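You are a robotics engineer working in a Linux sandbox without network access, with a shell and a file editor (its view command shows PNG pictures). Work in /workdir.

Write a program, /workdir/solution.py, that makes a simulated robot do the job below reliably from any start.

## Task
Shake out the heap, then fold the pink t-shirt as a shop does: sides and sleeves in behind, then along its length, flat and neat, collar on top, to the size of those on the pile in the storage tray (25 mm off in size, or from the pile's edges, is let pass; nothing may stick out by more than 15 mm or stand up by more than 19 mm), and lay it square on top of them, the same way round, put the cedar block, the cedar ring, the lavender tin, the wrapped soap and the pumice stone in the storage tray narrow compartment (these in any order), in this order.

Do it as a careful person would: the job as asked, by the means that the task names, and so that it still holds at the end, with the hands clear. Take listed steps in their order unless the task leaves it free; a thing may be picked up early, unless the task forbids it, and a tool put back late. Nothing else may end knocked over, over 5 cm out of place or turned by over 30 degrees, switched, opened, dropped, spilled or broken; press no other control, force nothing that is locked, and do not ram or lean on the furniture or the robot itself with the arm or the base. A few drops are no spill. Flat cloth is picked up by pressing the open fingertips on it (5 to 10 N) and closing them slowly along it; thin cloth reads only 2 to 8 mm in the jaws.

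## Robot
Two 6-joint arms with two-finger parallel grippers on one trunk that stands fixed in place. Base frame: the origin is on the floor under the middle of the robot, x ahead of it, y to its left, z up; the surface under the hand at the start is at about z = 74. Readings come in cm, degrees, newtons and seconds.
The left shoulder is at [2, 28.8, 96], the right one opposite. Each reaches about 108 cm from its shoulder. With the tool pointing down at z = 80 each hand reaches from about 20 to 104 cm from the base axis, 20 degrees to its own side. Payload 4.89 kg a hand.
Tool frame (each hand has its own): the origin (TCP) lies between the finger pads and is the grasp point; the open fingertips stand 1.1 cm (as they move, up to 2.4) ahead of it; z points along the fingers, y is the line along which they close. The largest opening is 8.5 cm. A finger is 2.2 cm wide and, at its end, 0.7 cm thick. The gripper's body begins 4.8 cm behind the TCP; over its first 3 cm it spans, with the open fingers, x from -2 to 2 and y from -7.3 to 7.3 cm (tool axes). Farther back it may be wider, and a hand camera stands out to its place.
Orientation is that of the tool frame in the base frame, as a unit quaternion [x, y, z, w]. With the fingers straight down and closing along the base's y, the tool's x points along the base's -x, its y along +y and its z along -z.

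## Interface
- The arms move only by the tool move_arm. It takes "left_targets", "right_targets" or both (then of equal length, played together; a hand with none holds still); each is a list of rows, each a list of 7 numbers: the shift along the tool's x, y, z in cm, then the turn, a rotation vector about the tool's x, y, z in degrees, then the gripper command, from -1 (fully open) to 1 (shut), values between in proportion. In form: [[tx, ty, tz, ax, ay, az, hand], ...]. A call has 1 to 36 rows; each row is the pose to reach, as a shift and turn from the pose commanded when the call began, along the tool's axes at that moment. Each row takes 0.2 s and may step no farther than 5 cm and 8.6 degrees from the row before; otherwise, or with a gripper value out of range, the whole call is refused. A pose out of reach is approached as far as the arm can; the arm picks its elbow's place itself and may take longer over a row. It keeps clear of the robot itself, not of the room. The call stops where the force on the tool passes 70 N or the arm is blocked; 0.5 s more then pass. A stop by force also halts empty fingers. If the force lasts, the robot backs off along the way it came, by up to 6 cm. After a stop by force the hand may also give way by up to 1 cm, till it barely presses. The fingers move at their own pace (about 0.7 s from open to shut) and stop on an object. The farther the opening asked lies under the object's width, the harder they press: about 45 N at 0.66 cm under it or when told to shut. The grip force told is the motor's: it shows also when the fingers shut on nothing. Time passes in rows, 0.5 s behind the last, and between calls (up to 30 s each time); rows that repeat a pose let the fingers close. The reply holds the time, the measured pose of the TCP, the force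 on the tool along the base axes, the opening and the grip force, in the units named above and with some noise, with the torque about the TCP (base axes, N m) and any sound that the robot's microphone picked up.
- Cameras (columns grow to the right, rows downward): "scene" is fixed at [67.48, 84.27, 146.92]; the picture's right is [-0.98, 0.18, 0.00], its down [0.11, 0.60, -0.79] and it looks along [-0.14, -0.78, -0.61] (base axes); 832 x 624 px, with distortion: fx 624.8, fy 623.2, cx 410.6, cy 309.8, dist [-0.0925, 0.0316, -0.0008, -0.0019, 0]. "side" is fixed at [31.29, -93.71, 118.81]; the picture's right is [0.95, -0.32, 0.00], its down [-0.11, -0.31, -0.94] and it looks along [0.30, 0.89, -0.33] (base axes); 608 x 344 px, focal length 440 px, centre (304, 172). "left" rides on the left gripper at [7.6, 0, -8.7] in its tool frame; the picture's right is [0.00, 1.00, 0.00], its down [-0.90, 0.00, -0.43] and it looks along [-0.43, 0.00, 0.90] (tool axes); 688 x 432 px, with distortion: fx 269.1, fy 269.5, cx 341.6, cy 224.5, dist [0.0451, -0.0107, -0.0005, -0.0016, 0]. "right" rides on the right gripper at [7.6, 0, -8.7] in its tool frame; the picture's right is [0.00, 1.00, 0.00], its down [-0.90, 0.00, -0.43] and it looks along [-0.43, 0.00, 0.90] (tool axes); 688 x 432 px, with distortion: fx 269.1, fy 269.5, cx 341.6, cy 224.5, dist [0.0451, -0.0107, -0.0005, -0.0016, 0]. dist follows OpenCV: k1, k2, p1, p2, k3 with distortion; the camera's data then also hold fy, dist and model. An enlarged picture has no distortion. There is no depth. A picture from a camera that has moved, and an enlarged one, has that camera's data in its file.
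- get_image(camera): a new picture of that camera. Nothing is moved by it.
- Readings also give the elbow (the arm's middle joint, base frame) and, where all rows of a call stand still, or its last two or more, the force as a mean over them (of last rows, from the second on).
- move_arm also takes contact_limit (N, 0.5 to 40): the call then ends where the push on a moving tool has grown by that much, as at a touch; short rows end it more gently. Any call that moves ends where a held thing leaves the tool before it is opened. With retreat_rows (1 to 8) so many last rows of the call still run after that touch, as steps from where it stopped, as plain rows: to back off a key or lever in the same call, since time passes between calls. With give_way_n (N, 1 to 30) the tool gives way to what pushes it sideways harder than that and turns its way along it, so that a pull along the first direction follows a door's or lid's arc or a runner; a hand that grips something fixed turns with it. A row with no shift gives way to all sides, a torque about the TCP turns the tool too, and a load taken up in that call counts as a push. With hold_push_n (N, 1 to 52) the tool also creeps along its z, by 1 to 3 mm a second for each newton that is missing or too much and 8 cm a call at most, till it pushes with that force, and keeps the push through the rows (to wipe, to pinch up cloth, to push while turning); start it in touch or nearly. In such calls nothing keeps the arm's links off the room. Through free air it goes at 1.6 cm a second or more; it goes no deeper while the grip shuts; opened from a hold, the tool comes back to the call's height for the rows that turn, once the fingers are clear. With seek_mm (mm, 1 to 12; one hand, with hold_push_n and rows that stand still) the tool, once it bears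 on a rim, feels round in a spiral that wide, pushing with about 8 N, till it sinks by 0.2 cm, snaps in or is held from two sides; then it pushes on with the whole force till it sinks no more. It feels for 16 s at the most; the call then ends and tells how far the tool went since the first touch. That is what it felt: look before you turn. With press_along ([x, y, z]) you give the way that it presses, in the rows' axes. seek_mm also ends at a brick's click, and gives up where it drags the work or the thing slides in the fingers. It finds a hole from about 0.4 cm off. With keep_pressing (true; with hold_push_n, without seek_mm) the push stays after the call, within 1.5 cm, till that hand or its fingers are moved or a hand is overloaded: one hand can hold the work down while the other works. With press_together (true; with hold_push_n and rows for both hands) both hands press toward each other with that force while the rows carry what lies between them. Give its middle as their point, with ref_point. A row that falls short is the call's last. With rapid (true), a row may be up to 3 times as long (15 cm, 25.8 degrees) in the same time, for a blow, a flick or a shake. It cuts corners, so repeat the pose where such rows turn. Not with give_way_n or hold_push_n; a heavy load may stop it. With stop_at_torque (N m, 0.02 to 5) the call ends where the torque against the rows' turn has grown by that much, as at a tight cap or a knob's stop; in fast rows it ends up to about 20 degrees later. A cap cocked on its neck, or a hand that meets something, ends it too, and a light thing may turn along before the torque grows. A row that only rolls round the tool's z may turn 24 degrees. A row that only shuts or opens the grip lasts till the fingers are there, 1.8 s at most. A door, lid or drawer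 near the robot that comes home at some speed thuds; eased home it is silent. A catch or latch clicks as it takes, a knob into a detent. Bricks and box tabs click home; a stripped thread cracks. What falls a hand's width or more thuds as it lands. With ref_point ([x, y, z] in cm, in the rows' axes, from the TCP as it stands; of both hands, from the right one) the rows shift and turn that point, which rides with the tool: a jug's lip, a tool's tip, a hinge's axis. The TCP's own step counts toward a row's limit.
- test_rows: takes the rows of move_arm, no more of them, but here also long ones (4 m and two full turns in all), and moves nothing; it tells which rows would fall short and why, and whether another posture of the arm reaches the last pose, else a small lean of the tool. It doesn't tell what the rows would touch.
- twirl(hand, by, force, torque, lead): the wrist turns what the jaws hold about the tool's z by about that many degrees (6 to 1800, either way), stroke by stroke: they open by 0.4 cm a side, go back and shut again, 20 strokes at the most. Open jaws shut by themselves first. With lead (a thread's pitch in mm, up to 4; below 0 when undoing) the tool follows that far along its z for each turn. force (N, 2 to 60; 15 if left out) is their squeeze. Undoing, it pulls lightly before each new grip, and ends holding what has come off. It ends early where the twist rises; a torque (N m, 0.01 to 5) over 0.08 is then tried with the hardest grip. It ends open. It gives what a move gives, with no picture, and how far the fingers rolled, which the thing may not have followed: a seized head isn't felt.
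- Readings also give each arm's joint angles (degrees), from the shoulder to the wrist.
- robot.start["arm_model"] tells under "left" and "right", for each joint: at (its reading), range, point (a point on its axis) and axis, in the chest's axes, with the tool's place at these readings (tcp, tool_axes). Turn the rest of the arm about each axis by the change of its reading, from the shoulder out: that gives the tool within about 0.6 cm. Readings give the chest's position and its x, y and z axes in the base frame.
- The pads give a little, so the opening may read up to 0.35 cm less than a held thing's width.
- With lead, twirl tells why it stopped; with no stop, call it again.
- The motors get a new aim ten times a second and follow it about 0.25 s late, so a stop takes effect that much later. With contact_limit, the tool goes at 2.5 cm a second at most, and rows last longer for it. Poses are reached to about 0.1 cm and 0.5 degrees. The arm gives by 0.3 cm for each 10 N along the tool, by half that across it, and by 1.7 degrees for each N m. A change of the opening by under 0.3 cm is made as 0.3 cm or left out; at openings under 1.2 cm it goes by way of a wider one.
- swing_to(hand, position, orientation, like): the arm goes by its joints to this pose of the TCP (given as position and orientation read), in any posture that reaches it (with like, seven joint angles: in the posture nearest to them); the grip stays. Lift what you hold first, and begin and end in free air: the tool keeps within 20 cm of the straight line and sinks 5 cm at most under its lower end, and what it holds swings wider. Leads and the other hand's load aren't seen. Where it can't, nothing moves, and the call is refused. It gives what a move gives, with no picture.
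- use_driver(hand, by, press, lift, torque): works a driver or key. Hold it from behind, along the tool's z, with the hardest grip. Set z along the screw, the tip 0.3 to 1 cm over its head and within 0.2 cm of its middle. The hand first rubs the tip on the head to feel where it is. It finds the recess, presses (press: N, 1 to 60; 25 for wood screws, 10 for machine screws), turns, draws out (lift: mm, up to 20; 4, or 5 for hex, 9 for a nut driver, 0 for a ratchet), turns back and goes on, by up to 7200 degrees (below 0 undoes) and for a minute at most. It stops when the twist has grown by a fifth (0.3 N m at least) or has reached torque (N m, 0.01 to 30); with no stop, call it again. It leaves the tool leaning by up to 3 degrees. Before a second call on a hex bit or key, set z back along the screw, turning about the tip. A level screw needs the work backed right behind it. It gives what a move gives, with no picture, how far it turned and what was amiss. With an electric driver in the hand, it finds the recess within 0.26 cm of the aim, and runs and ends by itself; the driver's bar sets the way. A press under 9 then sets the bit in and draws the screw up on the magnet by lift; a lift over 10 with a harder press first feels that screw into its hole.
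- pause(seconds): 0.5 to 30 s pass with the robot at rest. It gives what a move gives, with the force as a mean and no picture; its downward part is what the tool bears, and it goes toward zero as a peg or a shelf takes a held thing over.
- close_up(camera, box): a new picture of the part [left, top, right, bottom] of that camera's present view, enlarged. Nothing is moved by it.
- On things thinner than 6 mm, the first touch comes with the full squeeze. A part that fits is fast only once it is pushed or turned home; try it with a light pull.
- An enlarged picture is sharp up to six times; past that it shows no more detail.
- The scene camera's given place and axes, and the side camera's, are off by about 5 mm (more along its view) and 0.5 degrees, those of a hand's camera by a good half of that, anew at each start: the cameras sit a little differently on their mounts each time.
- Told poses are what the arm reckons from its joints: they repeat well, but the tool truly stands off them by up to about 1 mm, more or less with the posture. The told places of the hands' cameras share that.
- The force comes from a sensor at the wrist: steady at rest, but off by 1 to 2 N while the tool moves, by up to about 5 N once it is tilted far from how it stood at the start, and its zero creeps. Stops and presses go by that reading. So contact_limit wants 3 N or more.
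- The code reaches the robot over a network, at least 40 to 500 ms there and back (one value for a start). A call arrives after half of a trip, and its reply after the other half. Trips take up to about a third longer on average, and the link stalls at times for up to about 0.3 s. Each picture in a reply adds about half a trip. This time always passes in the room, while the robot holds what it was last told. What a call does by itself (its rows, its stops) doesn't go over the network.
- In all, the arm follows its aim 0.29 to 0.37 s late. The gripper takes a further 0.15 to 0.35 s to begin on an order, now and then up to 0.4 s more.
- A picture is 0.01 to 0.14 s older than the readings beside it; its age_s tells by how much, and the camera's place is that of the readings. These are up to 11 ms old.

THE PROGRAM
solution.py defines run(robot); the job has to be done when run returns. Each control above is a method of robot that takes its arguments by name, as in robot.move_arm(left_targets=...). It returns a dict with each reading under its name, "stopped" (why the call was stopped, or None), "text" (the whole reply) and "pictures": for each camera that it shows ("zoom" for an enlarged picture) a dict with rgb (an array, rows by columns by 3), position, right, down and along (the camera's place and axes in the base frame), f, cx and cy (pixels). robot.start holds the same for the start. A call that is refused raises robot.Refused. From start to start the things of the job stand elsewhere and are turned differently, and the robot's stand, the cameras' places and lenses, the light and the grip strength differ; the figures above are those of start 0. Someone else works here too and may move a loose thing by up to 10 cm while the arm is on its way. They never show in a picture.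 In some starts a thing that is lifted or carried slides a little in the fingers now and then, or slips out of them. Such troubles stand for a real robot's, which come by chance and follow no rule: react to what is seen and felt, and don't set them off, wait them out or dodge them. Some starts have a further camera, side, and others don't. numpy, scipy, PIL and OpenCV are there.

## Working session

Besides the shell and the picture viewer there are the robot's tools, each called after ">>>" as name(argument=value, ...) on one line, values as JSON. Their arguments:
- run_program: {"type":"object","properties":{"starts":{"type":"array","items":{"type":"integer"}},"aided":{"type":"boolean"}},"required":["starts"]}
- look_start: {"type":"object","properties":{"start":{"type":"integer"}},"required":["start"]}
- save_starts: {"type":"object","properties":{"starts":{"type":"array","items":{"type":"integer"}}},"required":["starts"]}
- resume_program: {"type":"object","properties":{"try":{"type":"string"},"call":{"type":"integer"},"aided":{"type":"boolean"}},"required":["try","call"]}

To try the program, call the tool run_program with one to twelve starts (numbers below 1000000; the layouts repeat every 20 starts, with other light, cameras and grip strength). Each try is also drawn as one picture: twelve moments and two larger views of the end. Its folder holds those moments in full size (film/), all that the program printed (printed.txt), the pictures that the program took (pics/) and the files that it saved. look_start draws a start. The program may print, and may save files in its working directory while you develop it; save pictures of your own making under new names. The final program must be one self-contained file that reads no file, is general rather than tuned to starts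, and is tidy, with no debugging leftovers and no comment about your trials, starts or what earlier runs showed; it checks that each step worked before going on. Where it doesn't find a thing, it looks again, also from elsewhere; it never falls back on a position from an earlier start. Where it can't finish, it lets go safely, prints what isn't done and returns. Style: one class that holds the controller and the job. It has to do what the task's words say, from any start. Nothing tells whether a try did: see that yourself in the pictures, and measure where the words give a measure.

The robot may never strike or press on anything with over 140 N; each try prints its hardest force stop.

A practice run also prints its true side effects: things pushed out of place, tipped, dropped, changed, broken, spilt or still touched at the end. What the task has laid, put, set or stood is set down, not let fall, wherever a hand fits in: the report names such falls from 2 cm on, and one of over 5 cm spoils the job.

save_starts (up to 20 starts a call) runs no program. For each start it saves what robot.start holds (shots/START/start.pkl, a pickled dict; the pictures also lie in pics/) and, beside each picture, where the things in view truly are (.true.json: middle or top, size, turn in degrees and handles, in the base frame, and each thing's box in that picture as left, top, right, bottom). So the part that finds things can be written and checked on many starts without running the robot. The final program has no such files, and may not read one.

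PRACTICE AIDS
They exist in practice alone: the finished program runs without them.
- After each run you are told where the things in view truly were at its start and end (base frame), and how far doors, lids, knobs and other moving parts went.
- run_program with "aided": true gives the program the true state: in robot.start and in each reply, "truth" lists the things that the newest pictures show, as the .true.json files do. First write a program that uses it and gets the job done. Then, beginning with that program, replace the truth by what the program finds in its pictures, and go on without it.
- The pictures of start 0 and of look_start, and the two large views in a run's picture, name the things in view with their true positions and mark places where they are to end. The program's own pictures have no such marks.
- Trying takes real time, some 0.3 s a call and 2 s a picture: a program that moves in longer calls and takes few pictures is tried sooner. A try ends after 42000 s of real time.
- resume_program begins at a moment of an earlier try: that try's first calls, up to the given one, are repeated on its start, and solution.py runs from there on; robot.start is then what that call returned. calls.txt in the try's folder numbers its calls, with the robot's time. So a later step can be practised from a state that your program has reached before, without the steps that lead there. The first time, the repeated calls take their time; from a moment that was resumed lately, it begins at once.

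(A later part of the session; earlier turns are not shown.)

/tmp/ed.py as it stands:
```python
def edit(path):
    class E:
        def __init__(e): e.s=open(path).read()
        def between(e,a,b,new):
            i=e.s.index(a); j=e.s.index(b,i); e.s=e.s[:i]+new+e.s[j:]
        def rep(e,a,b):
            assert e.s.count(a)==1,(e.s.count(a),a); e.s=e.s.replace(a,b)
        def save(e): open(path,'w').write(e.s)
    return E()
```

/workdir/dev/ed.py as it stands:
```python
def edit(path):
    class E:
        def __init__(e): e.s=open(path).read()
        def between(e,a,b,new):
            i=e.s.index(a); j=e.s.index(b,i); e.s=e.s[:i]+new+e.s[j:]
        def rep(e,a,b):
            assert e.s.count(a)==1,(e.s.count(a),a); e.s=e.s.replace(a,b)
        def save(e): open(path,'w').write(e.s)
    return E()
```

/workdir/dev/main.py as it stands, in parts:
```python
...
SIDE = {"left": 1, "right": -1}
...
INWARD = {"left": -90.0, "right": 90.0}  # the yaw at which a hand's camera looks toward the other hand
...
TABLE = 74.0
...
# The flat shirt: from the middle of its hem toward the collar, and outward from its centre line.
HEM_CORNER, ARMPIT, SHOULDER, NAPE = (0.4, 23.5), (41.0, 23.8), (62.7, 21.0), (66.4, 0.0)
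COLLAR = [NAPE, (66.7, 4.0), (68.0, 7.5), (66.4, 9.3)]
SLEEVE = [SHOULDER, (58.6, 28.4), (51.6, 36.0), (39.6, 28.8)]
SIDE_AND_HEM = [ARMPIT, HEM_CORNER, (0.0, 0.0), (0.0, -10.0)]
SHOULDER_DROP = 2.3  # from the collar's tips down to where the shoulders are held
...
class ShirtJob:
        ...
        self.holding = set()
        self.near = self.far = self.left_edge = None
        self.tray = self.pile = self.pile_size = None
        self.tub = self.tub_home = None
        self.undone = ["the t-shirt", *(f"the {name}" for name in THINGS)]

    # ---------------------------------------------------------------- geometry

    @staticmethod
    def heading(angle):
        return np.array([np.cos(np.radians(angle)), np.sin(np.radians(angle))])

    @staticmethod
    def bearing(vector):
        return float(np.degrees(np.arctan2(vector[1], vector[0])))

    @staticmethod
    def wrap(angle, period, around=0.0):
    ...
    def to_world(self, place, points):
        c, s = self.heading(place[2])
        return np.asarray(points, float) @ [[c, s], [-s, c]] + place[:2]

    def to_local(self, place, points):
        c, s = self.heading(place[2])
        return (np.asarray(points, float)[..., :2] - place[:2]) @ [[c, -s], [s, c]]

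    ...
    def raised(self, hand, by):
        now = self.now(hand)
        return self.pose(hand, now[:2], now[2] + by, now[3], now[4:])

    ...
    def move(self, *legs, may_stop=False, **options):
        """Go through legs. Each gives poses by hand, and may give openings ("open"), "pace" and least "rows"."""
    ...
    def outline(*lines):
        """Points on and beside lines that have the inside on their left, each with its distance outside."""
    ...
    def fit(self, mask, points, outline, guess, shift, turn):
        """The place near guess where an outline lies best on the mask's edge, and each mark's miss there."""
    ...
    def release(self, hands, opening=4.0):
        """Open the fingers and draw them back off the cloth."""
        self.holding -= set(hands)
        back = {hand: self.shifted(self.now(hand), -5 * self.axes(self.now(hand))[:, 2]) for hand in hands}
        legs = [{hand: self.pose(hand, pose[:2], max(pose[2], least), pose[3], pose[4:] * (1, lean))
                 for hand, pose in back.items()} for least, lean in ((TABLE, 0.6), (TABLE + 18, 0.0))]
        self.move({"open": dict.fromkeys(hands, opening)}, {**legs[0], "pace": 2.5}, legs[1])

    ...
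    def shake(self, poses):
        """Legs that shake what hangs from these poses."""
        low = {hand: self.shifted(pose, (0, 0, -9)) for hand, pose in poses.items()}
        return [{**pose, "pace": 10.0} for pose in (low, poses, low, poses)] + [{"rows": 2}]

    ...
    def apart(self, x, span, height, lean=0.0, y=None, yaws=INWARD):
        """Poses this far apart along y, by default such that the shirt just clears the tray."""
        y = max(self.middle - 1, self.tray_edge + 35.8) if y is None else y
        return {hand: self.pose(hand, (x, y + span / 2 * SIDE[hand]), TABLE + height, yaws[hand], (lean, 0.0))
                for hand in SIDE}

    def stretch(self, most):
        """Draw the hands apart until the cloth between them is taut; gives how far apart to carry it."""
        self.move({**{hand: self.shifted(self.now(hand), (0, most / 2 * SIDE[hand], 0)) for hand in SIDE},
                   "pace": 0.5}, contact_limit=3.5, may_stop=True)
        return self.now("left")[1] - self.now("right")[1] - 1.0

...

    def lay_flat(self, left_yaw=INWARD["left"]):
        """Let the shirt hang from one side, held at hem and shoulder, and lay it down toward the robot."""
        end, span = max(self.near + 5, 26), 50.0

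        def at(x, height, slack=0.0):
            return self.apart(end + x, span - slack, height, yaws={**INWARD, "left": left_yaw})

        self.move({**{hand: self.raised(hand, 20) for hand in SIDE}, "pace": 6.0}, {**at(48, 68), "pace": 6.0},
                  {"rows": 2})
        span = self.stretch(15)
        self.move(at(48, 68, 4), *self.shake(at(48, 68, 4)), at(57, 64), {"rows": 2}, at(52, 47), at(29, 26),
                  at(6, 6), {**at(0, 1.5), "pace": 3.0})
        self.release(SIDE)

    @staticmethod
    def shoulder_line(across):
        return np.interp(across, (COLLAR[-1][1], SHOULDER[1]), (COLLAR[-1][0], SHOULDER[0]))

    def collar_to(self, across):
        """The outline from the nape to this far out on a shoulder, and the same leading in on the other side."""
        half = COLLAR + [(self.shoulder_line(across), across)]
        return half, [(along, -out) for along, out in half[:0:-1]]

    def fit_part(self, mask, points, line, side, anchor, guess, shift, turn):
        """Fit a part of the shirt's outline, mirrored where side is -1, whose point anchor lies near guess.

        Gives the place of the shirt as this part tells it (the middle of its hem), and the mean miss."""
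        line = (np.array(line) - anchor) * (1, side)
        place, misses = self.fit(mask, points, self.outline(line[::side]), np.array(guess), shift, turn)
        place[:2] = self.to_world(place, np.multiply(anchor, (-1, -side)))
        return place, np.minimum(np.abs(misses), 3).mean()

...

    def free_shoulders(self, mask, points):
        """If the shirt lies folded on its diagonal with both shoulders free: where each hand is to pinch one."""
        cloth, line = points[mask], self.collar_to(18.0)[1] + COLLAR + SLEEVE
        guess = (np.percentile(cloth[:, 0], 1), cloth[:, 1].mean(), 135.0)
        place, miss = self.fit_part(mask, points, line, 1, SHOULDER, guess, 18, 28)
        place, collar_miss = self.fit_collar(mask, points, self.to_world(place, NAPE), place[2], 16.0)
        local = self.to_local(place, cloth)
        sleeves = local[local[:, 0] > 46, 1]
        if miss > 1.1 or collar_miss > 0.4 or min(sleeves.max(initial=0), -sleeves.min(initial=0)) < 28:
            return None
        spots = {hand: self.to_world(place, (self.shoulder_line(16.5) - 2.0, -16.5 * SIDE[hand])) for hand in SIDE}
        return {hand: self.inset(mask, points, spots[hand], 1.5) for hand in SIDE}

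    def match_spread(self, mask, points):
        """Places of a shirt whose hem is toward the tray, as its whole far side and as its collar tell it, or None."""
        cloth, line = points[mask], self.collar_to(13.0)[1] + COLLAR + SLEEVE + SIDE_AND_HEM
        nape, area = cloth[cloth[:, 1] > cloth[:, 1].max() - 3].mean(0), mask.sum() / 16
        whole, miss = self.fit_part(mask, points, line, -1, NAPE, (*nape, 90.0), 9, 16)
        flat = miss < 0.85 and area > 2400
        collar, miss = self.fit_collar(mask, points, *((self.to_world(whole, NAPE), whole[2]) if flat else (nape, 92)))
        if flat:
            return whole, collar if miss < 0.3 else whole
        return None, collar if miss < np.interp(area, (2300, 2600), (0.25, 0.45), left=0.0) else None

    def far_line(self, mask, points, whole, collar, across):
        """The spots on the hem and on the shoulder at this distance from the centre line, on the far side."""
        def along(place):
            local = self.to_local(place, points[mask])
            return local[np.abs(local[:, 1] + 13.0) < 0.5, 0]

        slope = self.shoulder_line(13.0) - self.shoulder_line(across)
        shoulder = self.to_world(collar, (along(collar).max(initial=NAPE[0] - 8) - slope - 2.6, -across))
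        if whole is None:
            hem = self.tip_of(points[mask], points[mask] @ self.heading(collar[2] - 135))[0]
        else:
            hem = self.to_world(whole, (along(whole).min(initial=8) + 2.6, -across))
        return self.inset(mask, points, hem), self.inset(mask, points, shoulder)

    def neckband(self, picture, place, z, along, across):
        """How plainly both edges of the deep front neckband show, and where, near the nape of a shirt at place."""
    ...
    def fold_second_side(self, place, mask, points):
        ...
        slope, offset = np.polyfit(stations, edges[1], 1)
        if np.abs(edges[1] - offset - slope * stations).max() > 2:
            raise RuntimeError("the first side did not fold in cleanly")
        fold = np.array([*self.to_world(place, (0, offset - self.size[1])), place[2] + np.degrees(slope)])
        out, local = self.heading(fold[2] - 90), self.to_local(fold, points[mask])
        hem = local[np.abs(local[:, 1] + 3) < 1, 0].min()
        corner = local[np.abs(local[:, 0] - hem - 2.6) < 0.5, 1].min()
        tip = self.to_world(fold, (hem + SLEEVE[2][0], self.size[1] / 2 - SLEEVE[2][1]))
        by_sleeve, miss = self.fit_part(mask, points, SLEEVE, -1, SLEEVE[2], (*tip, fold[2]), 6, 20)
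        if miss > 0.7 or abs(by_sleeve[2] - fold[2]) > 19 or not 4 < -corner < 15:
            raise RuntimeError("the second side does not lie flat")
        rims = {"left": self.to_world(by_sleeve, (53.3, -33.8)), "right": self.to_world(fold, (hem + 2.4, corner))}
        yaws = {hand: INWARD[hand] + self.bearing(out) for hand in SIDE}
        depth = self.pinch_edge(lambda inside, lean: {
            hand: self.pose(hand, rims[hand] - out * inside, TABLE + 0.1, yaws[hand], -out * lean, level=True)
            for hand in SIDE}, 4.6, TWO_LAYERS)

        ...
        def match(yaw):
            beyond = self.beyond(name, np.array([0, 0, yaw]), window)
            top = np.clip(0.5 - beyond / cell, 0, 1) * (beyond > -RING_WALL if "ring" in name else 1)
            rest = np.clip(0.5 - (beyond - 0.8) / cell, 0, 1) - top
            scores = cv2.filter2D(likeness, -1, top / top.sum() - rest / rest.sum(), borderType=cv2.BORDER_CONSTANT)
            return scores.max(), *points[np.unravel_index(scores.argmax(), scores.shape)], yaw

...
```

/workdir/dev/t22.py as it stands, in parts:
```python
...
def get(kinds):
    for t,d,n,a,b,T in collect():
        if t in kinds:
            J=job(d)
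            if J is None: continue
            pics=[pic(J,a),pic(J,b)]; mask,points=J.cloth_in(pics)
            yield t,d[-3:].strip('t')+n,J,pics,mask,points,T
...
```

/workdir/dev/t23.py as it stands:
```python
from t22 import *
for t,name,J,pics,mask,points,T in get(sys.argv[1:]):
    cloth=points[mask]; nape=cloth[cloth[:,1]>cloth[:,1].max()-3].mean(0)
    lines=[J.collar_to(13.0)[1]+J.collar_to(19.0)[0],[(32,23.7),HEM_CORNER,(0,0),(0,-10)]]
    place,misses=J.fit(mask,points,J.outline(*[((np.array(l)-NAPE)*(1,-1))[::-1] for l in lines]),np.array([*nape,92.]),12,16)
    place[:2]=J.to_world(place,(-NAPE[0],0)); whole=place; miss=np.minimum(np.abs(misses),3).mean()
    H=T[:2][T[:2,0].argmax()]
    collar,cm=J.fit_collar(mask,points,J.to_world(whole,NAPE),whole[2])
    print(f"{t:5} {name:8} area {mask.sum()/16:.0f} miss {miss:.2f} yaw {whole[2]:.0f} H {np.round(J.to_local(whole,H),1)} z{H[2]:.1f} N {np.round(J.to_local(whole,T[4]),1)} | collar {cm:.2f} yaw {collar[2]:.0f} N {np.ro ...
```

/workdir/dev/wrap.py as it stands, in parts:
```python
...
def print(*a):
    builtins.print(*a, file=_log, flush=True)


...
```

```bash
cd /workdir && cat dev/z4.py | head -40; export PYTHONPATH=$PYTHONPATH:dev; python3 dev/z4.py fold_turn | head -20; python3 dev/t23.py first turn fold 2>&1 | head -70
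```

```text
"""views after each lay_flat / first fold"""
import sys,glob,re; sys.path.insert(0,'/workdir/dev')
from views import *
kind=sys.argv[1]; ims=[]
for d in sorted(glob.glob('runs/01[2-9]_*')+glob.glob('runs/02*')):
    try: L=open(d+'/log.txt').read().split('\n')
    except: continue
    last=None; tags=[]; prev=None
    for l in L:
        if l.startswith('> lay_flat'): last='first' if 'left_yaw' in l else 'turn'; prev=last
        elif l.startswith('> fold_first'): last='fold_'+str(prev)
        elif l.startswith(('> lay_diag','> fold_second','> let_go','> fold_hem')): last='diag' if 'diag' in l else None
        elif l.startswith('> view_cloth'): tags.append(last); last=None
    if not any(t==kind for t in tags): continue
    v=views(d,.3)
    for t,im in zip(tags,v):
        if t==kind: ims.append(im)
print(len(ims)); save('/workdir/dev/o.png',tile(ims,6))
6
turn  21#78    area 1660 miss 2.01 yaw 89 H [43.7 12.9] z74.2 N [66.5  0.5] | collar 0.10 yaw 91 N [66.5  0.1] apart 1.1
turn  21#131   area 2928 miss 0.94 yaw 85 H [  0.5 -22.3] z75.4 N [63.4  4.8] | collar 0.12 yaw 91 N [66.3  0.5] apart 3.4
turn  21#145   area 3026 miss 0.68 yaw 89 H [  2.1 -15. ] z76.5 N [66.1  1.3] | collar 0.30 yaw 90 N [66.5  0.6] apart 0.7
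turn  35#158   area 2685 miss 1.50 yaw 88 H [ 19.4 -12.4] z75.5 N [65.9  0.4] | collar 0.09 yaw 90 N [65.9  0.5] apart 2.0
turn  36#116   area 2399 miss 1.71 yaw 87 H [ 22.5 -15.5] z76.3 N [66.1  0.1] | collar 0.12 yaw 87 N [66.1  0.1] apart 0.6
first 42#102   area 2867 miss 0.34 yaw 98 H [ -0.9 -22. ] z74.2 N [65.9  1.4] | collar 0.23 yaw 99 N [66.  -0.6] apart 0.8
turn  42#116   area 3153 miss 0.28 yaw 90 H [  0.5 -22.4] z74.2 N [66.2  1.9] | collar 0.24 yaw 89 N [65.9 -0.2] apart 3.3
fold  42#128   area 2764 miss 0.40 yaw 88 H [  0.8 -22.1] z74.3 N [66.8  2. ] | collar 0.17 yaw 90 N [66.  -0.7] apart 1.5
first 49#102   area 2815 miss 0.35 yaw 97 H [ -0.1 -22.4] z74.2 N [66.5  1.4] | collar 0.19 yaw 97 N [66.6  0.2] apart 0.8
turn  49#116   area 3041 miss 0.75 yaw 91 H [  1.5 -16.3] z75.5 N [66.3  0.8] | collar 0.21 yaw 90 N [66.5  0. ] apart 1.1
first 55#102   area 2555 miss 1.31 yaw 75 H [  0.4 -22.5] z74.2 N [55.2 15.8] | collar 0.37 yaw 82 N [64.9 13.8] apart 9.4
first 56#102   area 2909 miss 0.35 yaw 92 H [  1.2 -22.1] z74.5 N [66.7  4.6] | collar 0.36 yaw 81 N [64.7 13.1] apart 4.5
fold  56#114   area 2795 miss 0.49 yaw 89 H [  0.5 -22.2] z74.2 N [67.4  0.1] | collar 0.12 yaw 90 N [66.  -0.4] apart 1.5
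first 59#102   area 2048 miss 1.89 yaw 96 H [ 3.7 -7.5] z74.2 N [65.1 -0.1] | collar 0.38 yaw 97 N [65.8 -0.7] apart 1.0
first 61#144   area 2664 miss 1.15 yaw 84 H [  6.4 -18. ] z75.3 N [64.5  9.6] | collar 0.33 yaw 83 N [64.4 17.2] apart 5.5
first 74#108   area 2711 miss 0.31 yaw 94 H [  0.  -22.2] z74.3 N [65.8  2.6] | collar 0.21 yaw 100 N [66.2  0.4] apart 4.0
turn  74#122   area 2851 miss 0.44 yaw 86 H [  1.9 -22.4] z75.6 N [66.2  0.4] | collar 0.17 yaw 89 N [66.2  0.6] apart 3.0
fold  74#135   area 2499 miss 0.29 yaw 87 H [ -0.1 -20.5] z74.2 N [66.7 -0.4] | collar 0.10 yaw 87 N [66.4 -0.6] apart 1.0
first 75#104   area 2719 miss 0.26 yaw 95 H [  0.1 -22.6] z74.2 N [66.1  2.7] | collar 0.15 yaw 99 N [66.1 -0.4] apart 2.3
fold  75#116   area 2715 miss 0.40 yaw 92 H [  0.9 -22.9] z74.2 N [67.   1.1] | collar 0.18 yaw 93 N [66.2 -0.9] apart 0.8
first 79#102   area 2887 miss 0.34 yaw 96 H [ -0.7 -22.1] z74.2 N [66.2  2. ] | collar 0.15 yaw 97 N [66.1  0. ] apart 0.9
turn  79#116   area 2980 miss 0.83 yaw 90 H [  2.7 -13.8] z76.7 N [66.3  1.2] | collar 0.15 yaw 92 N [66.1  0. ] apart 0.4
fold  79#128   area 2697 miss 0.28 yaw 90 H [ -0.8 -21.7] z74.2 N [66.7 -0.2] | collar 0.08 yaw 91 N [66.2 -0.7] apart 0.7
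first 80#92    area 2780 miss 0.28 yaw 94 H [  0.3 -21.8] z74.2 N [66.8  3.5] | collar 0.26 yaw 95 N [66.3  0.7] apart 2.6
fold  80#101   area 2711 miss 0.26 yaw 90 H [  0.3 -21.8] z74.2 N [67.   1.1] | collar 0.12 yaw 93 N [66.4 -0.6] apart 2.1
first 82#77    area 2869 miss 0.25 yaw 95 H [  0.2 -22.9] z74.6 N [66.1  3. ] | collar 0.20 yaw 100 N [66.3  0.6] apart 2.8
turn  82#87    area 3054 miss 0.32 yaw 88 H [  0.7 -20.3] z75.7 N [66.2  1.4] | collar 0.20 yaw 90 N [66.2  0.8] apart 1.4
fold  82#96    area 2651 miss 0.37 yaw 90 H [ -0.1 -20.9] z74.2 N [67.1  0.4] | collar 0.07 yaw 90 N [66.3 -0.4] apart 1.6
first 87#76    area 2803 miss 0.57 yaw 96 H [  0.5 -20. ] z74.3 N [66.2  1.9] | collar 0.38 yaw 102 N [66.6  0.3] apart 5.1
turn  87#86    area 2760 miss 0.76 yaw 92 H [  2.9 -16.1] z75.3 N [66.1 -0.5] | collar 0.32 yaw 93 N [66.6  1.4] apart 3.6
turn  87#96    area 2877 miss 0.30 yaw 83 H [  1.6 -22.7] z76.4 N [66.  -0.1] | collar 0.18 yaw 87 N [66.5 -0.6] apart 3.5
turn  87#106   area 2845 miss 0.54 yaw 87 H [  2.3 -21.5] z76.1 N [66.2 -0.9] | collar 0.22 yaw 89 N [66.6  1. ] apart 3.9
fold  87#115   area 2439 miss 0.27 yaw 86 H [ -0.3 -19.1] z74.2 N [66.7 -0.9] | collar 0.13 yaw 85 N [66.7 -1.3] apart 1.1
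turn  87#129   area 2715 miss 0.87 yaw 88 H [  4.6 -18.2] z75.4 N [66.2  0.6] | collar 0.25 yaw 90 N [66.7  1.3] apart 2.8
first 96#77    area 2762 miss 0.32 yaw 96 H [ -0.5 -22.7] z74.2 N [65.1  3.2] | collar 0.18 yaw 99 N [66.   0.2] apart 1.6
fold  96#86    area 2734 miss 0.20 yaw 92 H [ -0.4 -21.2] z74.2 N [66.2 -0.2] | collar 0.20 yaw 92 N [66.1 -0.2] apart 0.7
first 101#94   area 2733 miss 0.93 yaw 84 H [  5. -18.] z75.7 N [65.4  6.8] | collar 0.28 yaw 90 N [66.5  0. ] apart 0.8
first 103#77   area 2751 miss 0.41 yaw 96 H [ -0.1 -23. ] z74.2 N [65.7  3.3] | collar 0.15 yaw 99 N [66.3 -0.5] apart 0.7
fold  103#86   area 2687 miss 0.23 yaw 91 H [  0.5 -23.3] z74.7 N [66.5  0.6] | collar 0.12 yaw 94 N [66.3 -0.7] apart 1.2
first 109#111  area 2731 miss 0.42 yaw 94 H [  0.  -22.4] z74.2 N [65.8  0.8] | collar 0.25 yaw 96 N [66.1  0.3] apart 1.8
first 113#76   area 2846 miss 0.26 yaw 97 H [  0.2 -22.6] z74.2 N [66.7  2.8] | collar 0.15 yaw 99 N [66.5  0.2] apart 0.3
fold  113#85   area 2712 miss 0.23 yaw 92 H [ -0.5 -22.6] z74.2 N [66.8 -0.6] | collar 0.12 yaw 92 N [66.5 -0.4] apart 0.6
first 114#76   area 2892 miss 0.38 yaw 93 H [  0.  -21.5] z74.2 N [65.   3.4] | collar 0.23 yaw 97 N [65.9 -0.5] apart 0.9
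turn  114#86   area 2876 miss 0.37 yaw 90 H [  0.9 -19.6] z75.3 N [66.  -0.2] | collar 0.27 yaw 90 N [66.  -0.2] apart 0.4
fold  114#95   area 2630 miss 0.35 yaw 88 H [ -0.2 -20.7] z74.2 N [66.5 -0.2] | collar 0.11 yaw 87 N [65.9 -0.5] apart 2.1
first 117#77   area 2690 miss 0.52 yaw 97 H [  2.  -18.7] z75.6 N [66.   4.2] | collar 0.15 yaw 102 N [66.9  0.8] apart 2.5
fold  117#86   area 2683 miss 0.20 yaw 91 H [ -0.2 -21.9] z74.2 N [67.2 -0.2] | collar 0.09 yaw 92 N [67.  -0.3] apart 0.5
```

View /workdir/dev/o.png

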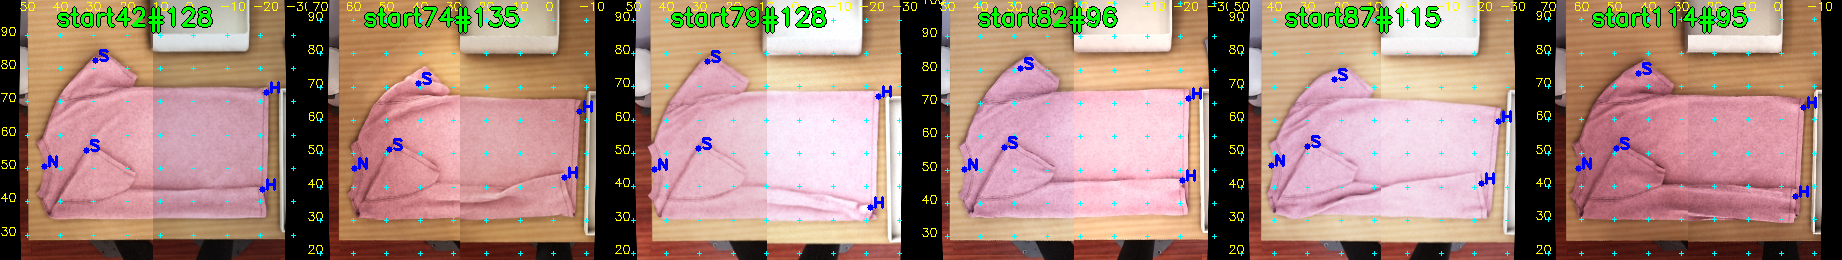

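```bash
cd /workdir && export PYTHONPATH=$PYTHONPATH:dev; python3 dev/z4.py first | head
```

```text
19
```

View /workdir/dev/o.png

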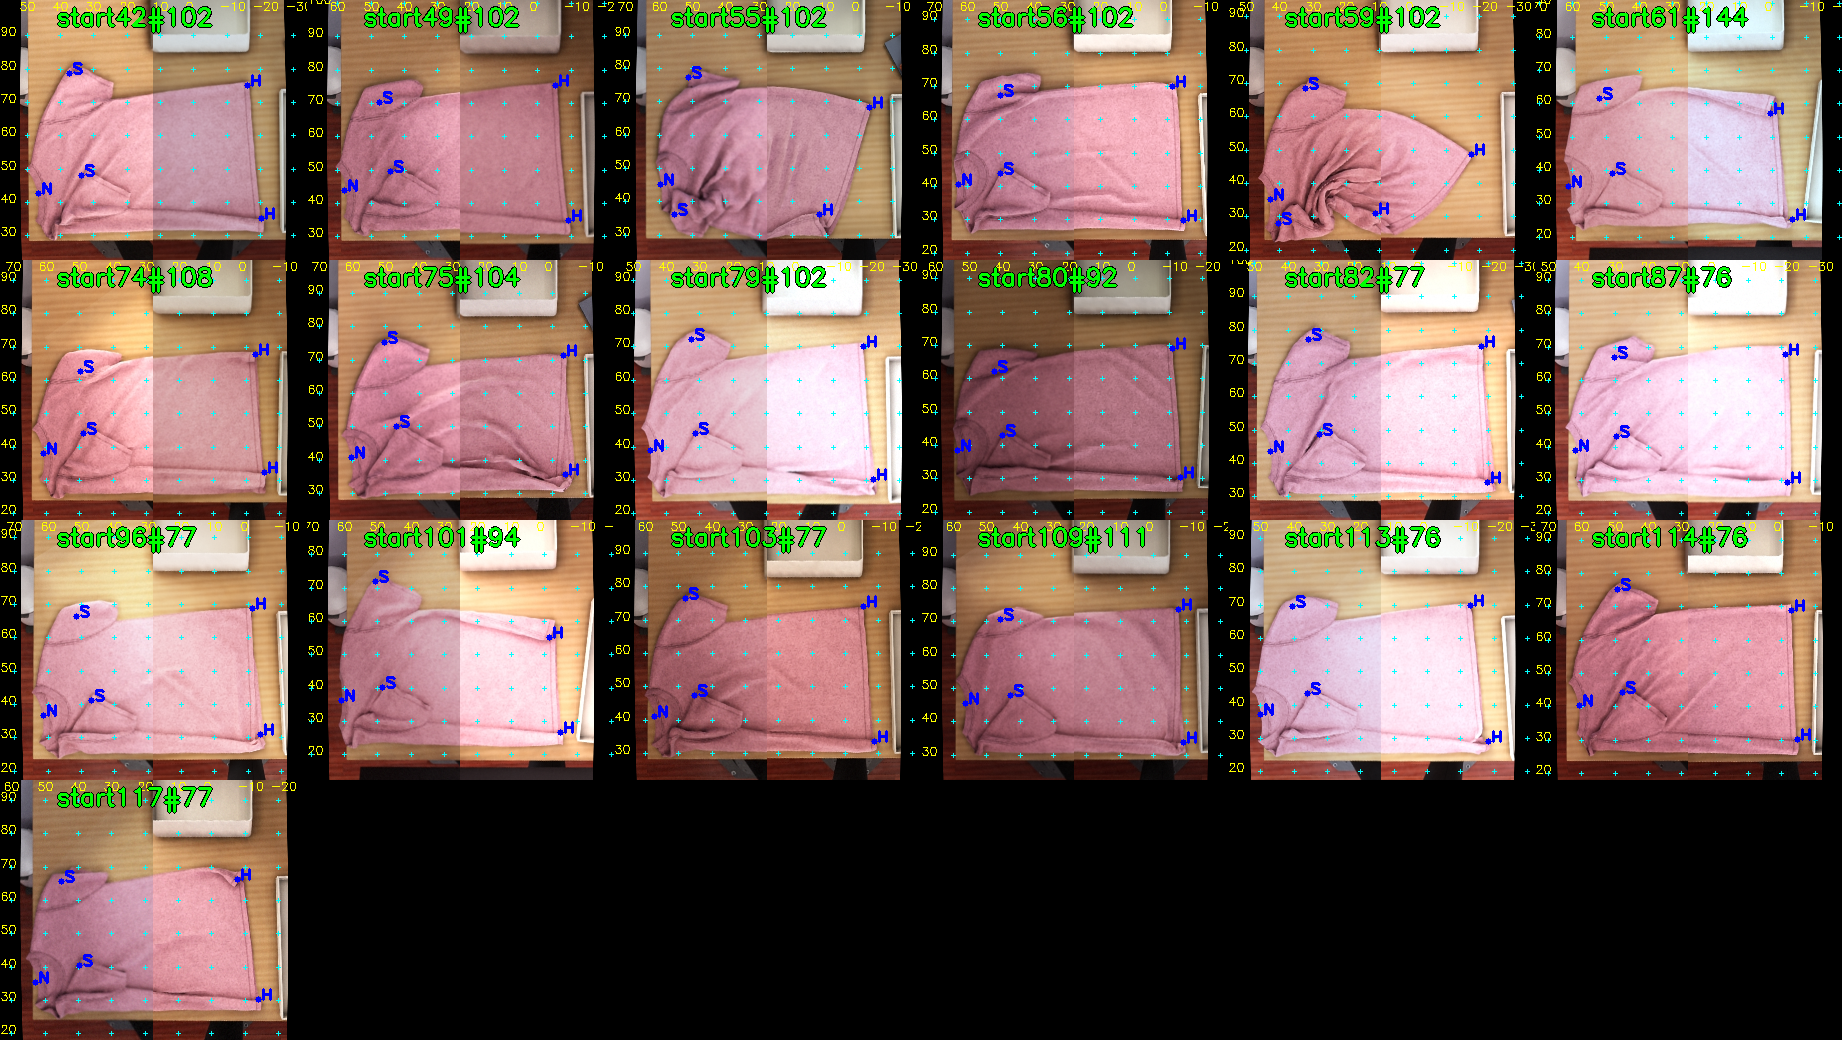

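```bash
cd /workdir && cat > /tmp/e1.py <<'EOF'
import sys; sys.path.insert(0,'dev')
from ed import edit
e=edit('dev/main.py')
e.between('    def lay_flat(self','    @staticmethod\n    def shoulder_line','''    def lay_flat(self, left_yaw=INWARD["left"]):
        """Let the shirt hang from one side, held at hem and shoulder, and lay it down toward the robot."""
        span = 50.0

        def at(x, height, slack=0.0):
            poses = self.apart(max(self.near + x, 26), span - slack, height, yaws={**INWARD, "left": left_yaw})
            poses["right"][0] -= np.interp(x, (53, 57), (0, 4.3))  # the hem comes down short of the tub
            return poses

        self.move({**{hand: self.raised(hand, 20) for hand in SIDE}, "pace": 6.0}, {**at(53, 68), "pace": 6.0},
                  {"rows": 2})
        span = self.stretch(15)
        self.move(at(53, 68, 4), *self.shake(at(53, 68, 4)), at(62, 64), {"rows": 2}, at(57, 47), at(34, 26),
                  at(11, 6), {**at(5, 1.5), "pace": 3.0})
        self.release(SIDE)

''')
e.between('    def fit_part(self','    def free_shoulders','''    def fit_part(self, mask, points, lines, side, anchor, guess, shift, turn):
        """Fit lines of the shirt's outline, mirrored where side is -1, whose point anchor lies near guess.

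        Gives the place of the shirt as these lines tell it (the middle of its hem), and the mean miss."""
        marks = self.outline(*(((np.array(line) - anchor) * (1, side))[::side] for line in lines))
        place, misses = self.fit(mask, points, marks, np.array(guess), shift, turn)
        place[:2] = self.to_world(place, np.multiply(anchor, (-1, -side)))
        return place, np.minimum(np.abs(misses), 3).mean()

    def fit_collar(self, mask, points, nape, yaw, across=12.0, shift=7.5):
        half, other_half = self.collar_to(across)
        return self.fit_part(mask, points, [other_half + half], 1, NAPE, (*nape, yaw), shift, 16)

''')
e.rep('place, miss = self.fit_part(mask, points, line, 1, SHOULDER, guess, 18, 28)','place, miss = self.fit_part(mask, points, [line], 1, SHOULDER, guess, 18, 28)')
e.rep('self.fit_part(mask, points, SLEEVE, -1,','self.fit_part(mask, points, [SLEEVE], -1,')
e.rep('SIDE_AND_HEM = [ARMPIT, HEM_CORNER, (0.0, 0.0), (0.0, -10.0)]','SIDE_AND_HEM = [(32.0, 23.7), HEM_CORNER, (0.0, 0.0), (0.0, -10.0)]')
e.rep('HEM_CORNER, ARMPIT, SHOULDER, NAPE = (0.4, 23.5), (41.0, 23.8), (62.7, 21.0), (66.4, 0.0)','HEM_CORNER, SHOULDER, NAPE = (0.4, 23.5), (62.7, 21.0), (66.4, 0.0)')
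e.between('    def match_spread(self','    def far_line','''    def match_spread(self, mask, points):
        """Places of a shirt whose hem is toward the tray, as its whole far side and as its collar tell it, or None."""
        cloth, area = points[mask], mask.sum() / 16
        top = cloth[cloth[:, 1] > cloth[:, 1].max() - 3].mean(0)
        lines = [self.collar_to(13.0)[1] + self.collar_to(19.0)[0], SIDE_AND_HEM]
        whole, miss = self.fit_part(mask, points, lines, -1, NAPE, (*top, 92.0), 12, 16)
        flat = miss < 0.65 and area > 2300
        napes = [self.to_world(whole, (NAPE[0], 2.5))] + ([] if flat else [top, top - (8, 0)])
        collar, miss = min((self.fit_collar(mask, points, nape, whole[2] if flat else 92, shift=4.5) for nape in napes),
                           key=lambda match: match[1])
        if flat:
            return whole, collar if miss < 0.45 else whole
        return None, collar if miss < np.interp(area, (2300, 2600), (0.25, 0.45), left=0.0) else None

''')
e.save()
EOF
python3 /tmp/e1.py; grep -n ARMPIT dev/main.py; cat > dev/t24.py <<'EOF'
from t22 import *
for t,name,J,pics,mask,points,T in get(sys.argv[1:]):
    if mask is None: continue
    misses=[]
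    fp=J.fit_part
    def spy(*a):
        o=fp(*a); misses.append(round(o[1],2)); return o
    J.fit_part=spy
    whole,collar=J.match_spread(mask,points)
    s=f"{t:5} {name:8} area {mask.sum()/16:.0f} {list(map(float,misses))} "
    if whole is not None: s+=f"FLAT yaw {whole[2]:.0f} neck {max(J.neckband(pics[0],p,TABLE+.4,(-1.6,1.7),(-1.6,1.7))[0] for p in (whole,collar)):.3f} "
    if collar is not None:
        h,sh=J.far_line(mask,points,whole,collar,14.4 if whole is not None else 16.5)
        H=T[:2][T[:2,0].argmax()]
        s+=f"collar yaw {collar[2]:.0f} N {np.round(J.to_local(collar,T[4]),1)} len {np.linalg.norm(h-sh):.1f} hem-H {np.round(h-H[:2],1)} sh-N {np.round(sh-T[4][:2],1)}"
    print(s)
EOF
export PYTHONPATH=$PYTHONPATH:dev; python3 dev/t24.py first turn fold diag 2>&1 | head -120
```

```text
diag  21#65    area 1795 [2.01, 0.55, 0.54, 0.57] 
turn  21#78    area 1660 [2.01, 0.1, 0.1, 0.1] 
diag  21#118   area 1881 [2.08, 0.34, 0.5, 0.4] 
turn  21#131   area 2928 [0.94, 0.12, 0.12, 0.12] collar yaw 91 N [66.3  0.5] len 58.1 hem-H [-1.   2.3] sh-N [16.9 -4.8]
turn  21#145   area 3026 [0.68, 0.3, 0.33, 0.37] collar yaw 91 N [66.5  0.5] len 59.3 hem-H [2.8 0.8] sh-N [17.  -4.2]
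diag  22#65    area 1104 [1.88, 1.63, 1.1, 1.24] 
diag  22#97    area 1736 [2.18, 0.43, 0.53, 0.43] 
diag  22#120   area 1841 [1.98, 0.5, 0.88, 0.51] 
diag  29#65    area 1942 [1.76, 0.36, 0.49, 0.44] 
diag  29#97    area 1852 [1.71, 0.35, 0.73, 0.54] 
diag  29#129   area 1823 [2.11, 0.28, 0.28, 0.38] 
diag  35#65    area 1892 [1.88, 0.92, 0.72, 0.97] 
diag  35#105   area 1904 [1.9, 1.03, 0.44, 0.7] 
diag  35#145   area 2002 [1.95, 0.36, 0.37, 0.31] 
turn  35#158   area 2685 [1.5, 0.09, 0.09, 0.09] collar yaw 90 N [65.9  0.5] len 47.2 hem-H [ 5.5 -5. ] sh-N [17.  -4.6]
diag  36#65    area 1754 [1.96, 2.64, 0.43, 0.43] 
diag  36#103   area 2048 [2.09, 0.34, 0.42, 0.46] 
turn  36#116   area 2399 [1.71, 0.13, 0.13, 0.65] collar yaw 87 N [66.1  0.1] len 36.1 hem-H [5.3 3. ] sh-N [16.3 -5.3]
diag  39#65    area 1251 [2.24, 1.52, 1.67, 0.92] 
diag  41#75    area 1892 [2.11, 0.42, 0.34, 0.34] 
diag  42#75    area 1983 [1.97, 0.34, 0.45, 0.44] 
first 42#102   area 2867 [0.34, 0.23] FLAT yaw 98 neck 0.011 collar yaw 101 N [66.1  0.2] len 60.5 hem-H [-8.  2.] sh-N [15.  -1.2]
turn  42#116   area 3153 [0.28, 0.24] FLAT yaw 90 neck 0.091 collar yaw 89 N [65.9 -0.2] len 60.8 hem-H [-8.   2.2] sh-N [14.2 -2.8]
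fold  42#128   area 2764 [0.4, 0.18] FLAT yaw 88 neck 0.013 collar yaw 90 N [66.  -0.5] len 61.0 hem-H [-7.7  2.2] sh-N [13.9 -3.5]
diag  49#75    area 1912 [1.99, 0.31, 0.51, 0.39] 
first 49#102   area 2815 [0.35, 0.19] FLAT yaw 97 neck 0.014 collar yaw 97 N [66.6  0.2] len 59.9 hem-H [-8.2  1.8] sh-N [15.  -2.2]
turn  49#116   area 3041 [0.75, 0.21, 0.21, 0.21] collar yaw 90 N [66.5  0. ] len 59.3 hem-H [1.  1.1] sh-N [16.5 -4.3]
diag  55#75    area 1939 [2.0, 0.32, 0.32, 0.32] 
first 55#102   area 2555 [1.31, 0.26, 0.26, 0.26] collar yaw 99 N [66.8  0.7] len 57.7 hem-H [-0.2  2.6] sh-N [17.8 -2.7]
diag  56#75    area 2005 [1.99, 0.35, 0.35, 0.35] 
first 56#102   area 2909 [0.35, 0.26] FLAT yaw 92 neck 0.096 collar yaw 94 N [66.1  0.8] len 60.6 hem-H [-7.7  1.2] sh-N [15.3 -3. ]
fold  56#114   area 2795 [0.49, 0.12] FLAT yaw 89 neck 0.011 collar yaw 90 N [66.  -0.4] len 61.0 hem-H [-7.8  2.2] sh-N [13.9 -4. ]
diag  59#75    area 1758 [1.82, 1.95, 0.87, 0.87] 
first 59#102   area 2048 [1.89, 0.37, 0.43, 0.37] 
diag  61#76    area 1910 [2.19, 0.45, 0.44, 0.45] 
diag  61#117   area 1904 [2.18, 0.38, 0.87, 0.52] 
first 61#144   area 2664 [1.15, 0.4, 0.32, 0.32] collar yaw 83 N [64.4 17.2] len 51.9 hem-H [3.1 0.6] sh-N [29.6 -8.1]
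diag  63#75    area 1472 [1.92, 0.51, 0.32, 0.31] 
diag  63#114   area 1409 [2.29, 1.25, 1.17, 0.5] 
diag  68#74    area 1564 [1.97, 0.15, 0.63, 0.63] 
diag  68#113   area 1543 [2.03, 0.15, 0.69, 0.56] 
diag  74#81    area 1907 [2.02, 0.37, 0.36, 0.36] 
first 74#108   area 2711 [0.31, 0.21] FLAT yaw 94 neck 0.016 collar yaw 100 N [66.2  0.4] len 59.8 hem-H [-8.   2.2] sh-N [15.4 -2. ]
turn  74#122   area 2851 [0.44, 0.17] FLAT yaw 86 neck 0.079 collar yaw 88 N [66.2  0.5] len 59.9 hem-H [-7.9  1.9] sh-N [14.6 -4.1]
fold  74#135   area 2499 [0.29, 0.1] FLAT yaw 87 neck 0.014 collar yaw 87 N [66.4 -0.6] len 59.5 hem-H [-6.   2.8] sh-N [13.4 -5.3]
diag  75#77    area 2052 [1.98, 0.45, 0.48, 0.44] 
first 75#104   area 2719 [0.26, 0.15] FLAT yaw 95 neck 0.099 collar yaw 99 N [66.1 -0.4] len 60.5 hem-H [-8.5  2.1] sh-N [14.4 -1.6]
fold  75#116   area 2715 [0.4, 0.18] FLAT yaw 92 neck 0.010 collar yaw 93 N [66.2 -1. ] len 61.3 hem-H [-8.7  1.5] sh-N [13.6 -2.7]
diag  79#75    area 1769 [2.01, 0.47, 0.4, 0.4] 
first 79#102   area 2887 [0.34, 0.15] FLAT yaw 96 neck 0.011 collar yaw 97 N [66.1  0. ] len 60.1 hem-H [-8.   2.4] sh-N [14.8 -2. ]
turn  79#116   area 2980 [0.83, 0.15, 0.15, 0.15] collar yaw 92 N [66.1  0. ] len 60.0 hem-H [ 2.5 -0.3] sh-N [16.5 -3.8]
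fold  79#128   area 2697 [0.28, 0.08] FLAT yaw 90 neck 0.009 collar yaw 91 N [66.2 -0.7] len 60.5 hem-H [-7.3  2.8] sh-N [13.8 -4.1]
diag  80#69    area 2064 [1.98, 0.3, 0.44, 0.48] 
first 80#92    area 2780 [0.28, 0.26] FLAT yaw 94 neck 0.085 collar yaw 95 N [66.3  0.8] len 60.0 hem-H [-7.5  2. ] sh-N [15.4 -2.8]
fold  80#101   area 2711 [0.26, 0.12] FLAT yaw 90 neck 0.014 collar yaw 93 N [66.4 -0.6] len 60.5 hem-H [-7.4  2.4] sh-N [14.  -3.7]
diag  82#54    area 2066 [1.94, 0.43, 0.4, 0.43] 
first 82#77    area 2869 [0.25, 0.2] FLAT yaw 95 neck 0.014 collar yaw 100 N [66.3  0.6] len 60.2 hem-H [-8.7  1.9] sh-N [15.5 -1.7]
turn  82#87    area 3054 [0.32, 0.2] FLAT yaw 88 neck 0.061 collar yaw 88 N [66.1  0.3] len 60.3 hem-H [-5.8  2.4] sh-N [14.7 -3.5]
fold  82#96    area 2651 [0.37, 0.07] FLAT yaw 90 neck 0.009 collar yaw 90 N [66.3 -0.5] len 60.3 hem-H [-6.4  2.7] sh-N [13.9 -4.2]
diag  85#53    area 1894 [2.01, 0.36, 0.42, 0.45] 
diag  87#53    area 1887 [2.02, 0.4, 0.42, 0.4] 
first 87#76    area 2803 [0.57, 0.38] FLAT yaw 96 neck 0.012 collar yaw 102 N [66.6  0.3] len 59.5 hem-H [-5.7  2. ] sh-N [15.4 -2. ]
turn  87#86    area 2760 [0.76, 0.32, 0.32, 0.32] collar yaw 90 N [66.7  0.2] len 59.0 hem-H [ 1.2 -0.1] sh-N [16.5 -3.8]
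turn  87#96    area 2877 [0.3, 0.18] FLAT yaw 83 neck 0.003 collar yaw 87 N [66.5 -0.5] len 59.1 hem-H [-8.   2.5] sh-N [13.7 -5.4]
turn  87#106   area 2845 [0.54, 0.22] FLAT yaw 87 neck 0.046 collar yaw 89 N [66.7  0.9] len 59.4 hem-H [-7.   1.5] sh-N [15.1 -4.1]
fold  87#115   area 2439 [0.27, 0.13] FLAT yaw 86 neck 0.007 collar yaw 85 N [66.7 -1.3] len 59.6 hem-H [-4.5  2.8] sh-N [12.6 -5.8]
turn  87#129   area 2715 [0.87, 0.25, 0.25, 0.25] collar yaw 90 N [66.6  0.9] len 56.8 hem-H [0.1 0.4] sh-N [17.2 -4.9]
diag  96#54    area 2016 [2.0, 0.32, 0.42, 0.4] 
first 96#77    area 2762 [0.32, 0.18] FLAT yaw 96 neck 0.056 collar yaw 99 N [66.   0.3] len 59.6 hem-H [-8.7  2.8] sh-N [14.9 -1. ]
fold  96#86    area 2734 [0.2, 0.2] FLAT yaw 92 neck 0.012 collar yaw 92 N [66.1 -0.2] len 59.3 hem-H [-6.9  3.3] sh-N [14.4 -3.4]
diag  101#54   area 1893 [1.87, 1.76, 0.49, 1.0] 
diag  101#71   area 2061 [1.91, 0.28, 0.33, 0.28] 
first 101#94   area 2733 [0.93, 0.28, 0.27, 0.27] collar yaw 89 N [65.9 15.8] len 53.4 hem-H [3.3 0.7] sh-N [31.8 -9.3]
diag  103#54   area 2012 [2.03, 0.33, 0.43, 0.39] 
first 103#77   area 2751 [0.41, 0.15] FLAT yaw 96 neck 0.074 collar yaw 99 N [66.3 -0.5] len 59.8 hem-H [-9.   2.3] sh-N [14.2 -1.4]
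fold  103#86   area 2687 [0.23, 0.12] FLAT yaw 91 neck 0.019 collar yaw 94 N [66.3 -0.7] len 60.1 hem-H [-8.8  2.1] sh-N [13.8 -3.3]
diag  109#54   area 2434 [2.08, 0.74, 1.53, 0.76] 
diag  109#71   area 1961 [1.86, 0.38, 0.35, 0.36] 
diag  109#88   area 1981 [1.95, 0.45, 0.59, 0.44] 
first 109#111  area 2731 [0.42, 0.25] FLAT yaw 94 neck 0.017 collar yaw 96 N [66.1  0.3] len 59.2 hem-H [-8.2  2.3] sh-N [15.  -2.5]
diag  113#53   area 1997 [2.15, 0.4, 0.42, 0.4] 
first 113#76   area 2846 [0.26, 0.15] FLAT yaw 97 neck 0.034 collar yaw 98 N [66.5  0.2] len 59.0 hem-H [-8.5  1.6] sh-N [15.2 -3.2]
fold  113#85   area 2712 [0.23, 0.12] FLAT yaw 92 neck 0.010 collar yaw 92 N [66.5 -0.4] len 60.0 hem-H [-8.3  2.7] sh-N [14.  -3.9]
diag  114#53   area 1849 [1.97, 0.4, 0.42, 0.43] 
first 114#76   area 2892 [0.38, 0.23] FLAT yaw 93 neck 0.015 collar yaw 97 N [65.9 -0.5] len 60.2 hem-H [-7.2  2.7] sh-N [14.2 -1.1]
turn  114#86   area 2876 [0.37, 0.28] FLAT yaw 90 neck 0.058 collar yaw 93 N [66.   0.6] len 60.8 hem-H [-5.3  1.9] sh-N [15.2 -2.5]
fold  114#95   area 2630 [0.35, 0.11] FLAT yaw 88 neck 0.018 collar yaw 87 N [65.9 -0.5] len 60.3 hem-H [-6.3  2.6] sh-N [13.7 -4.4]
diag  117#54   area 2060 [1.88, 0.3, 0.41, 0.42] 
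first 117#77   area 2690 [0.52, 0.15] FLAT yaw 97 neck 0.049 collar yaw 102 N [66.9  0.8] len 59.9 hem-H [-4.5  0.4] sh-N [15.8 -1.3]
fold  117#86   area 2683 [0.2, 0.09] FLAT yaw 91 neck 0.012 collar yaw 92 N [66.9 -0.3] len 59.5 hem-H [-7.5  2.7] sh-N [14.4 -4.6]
```

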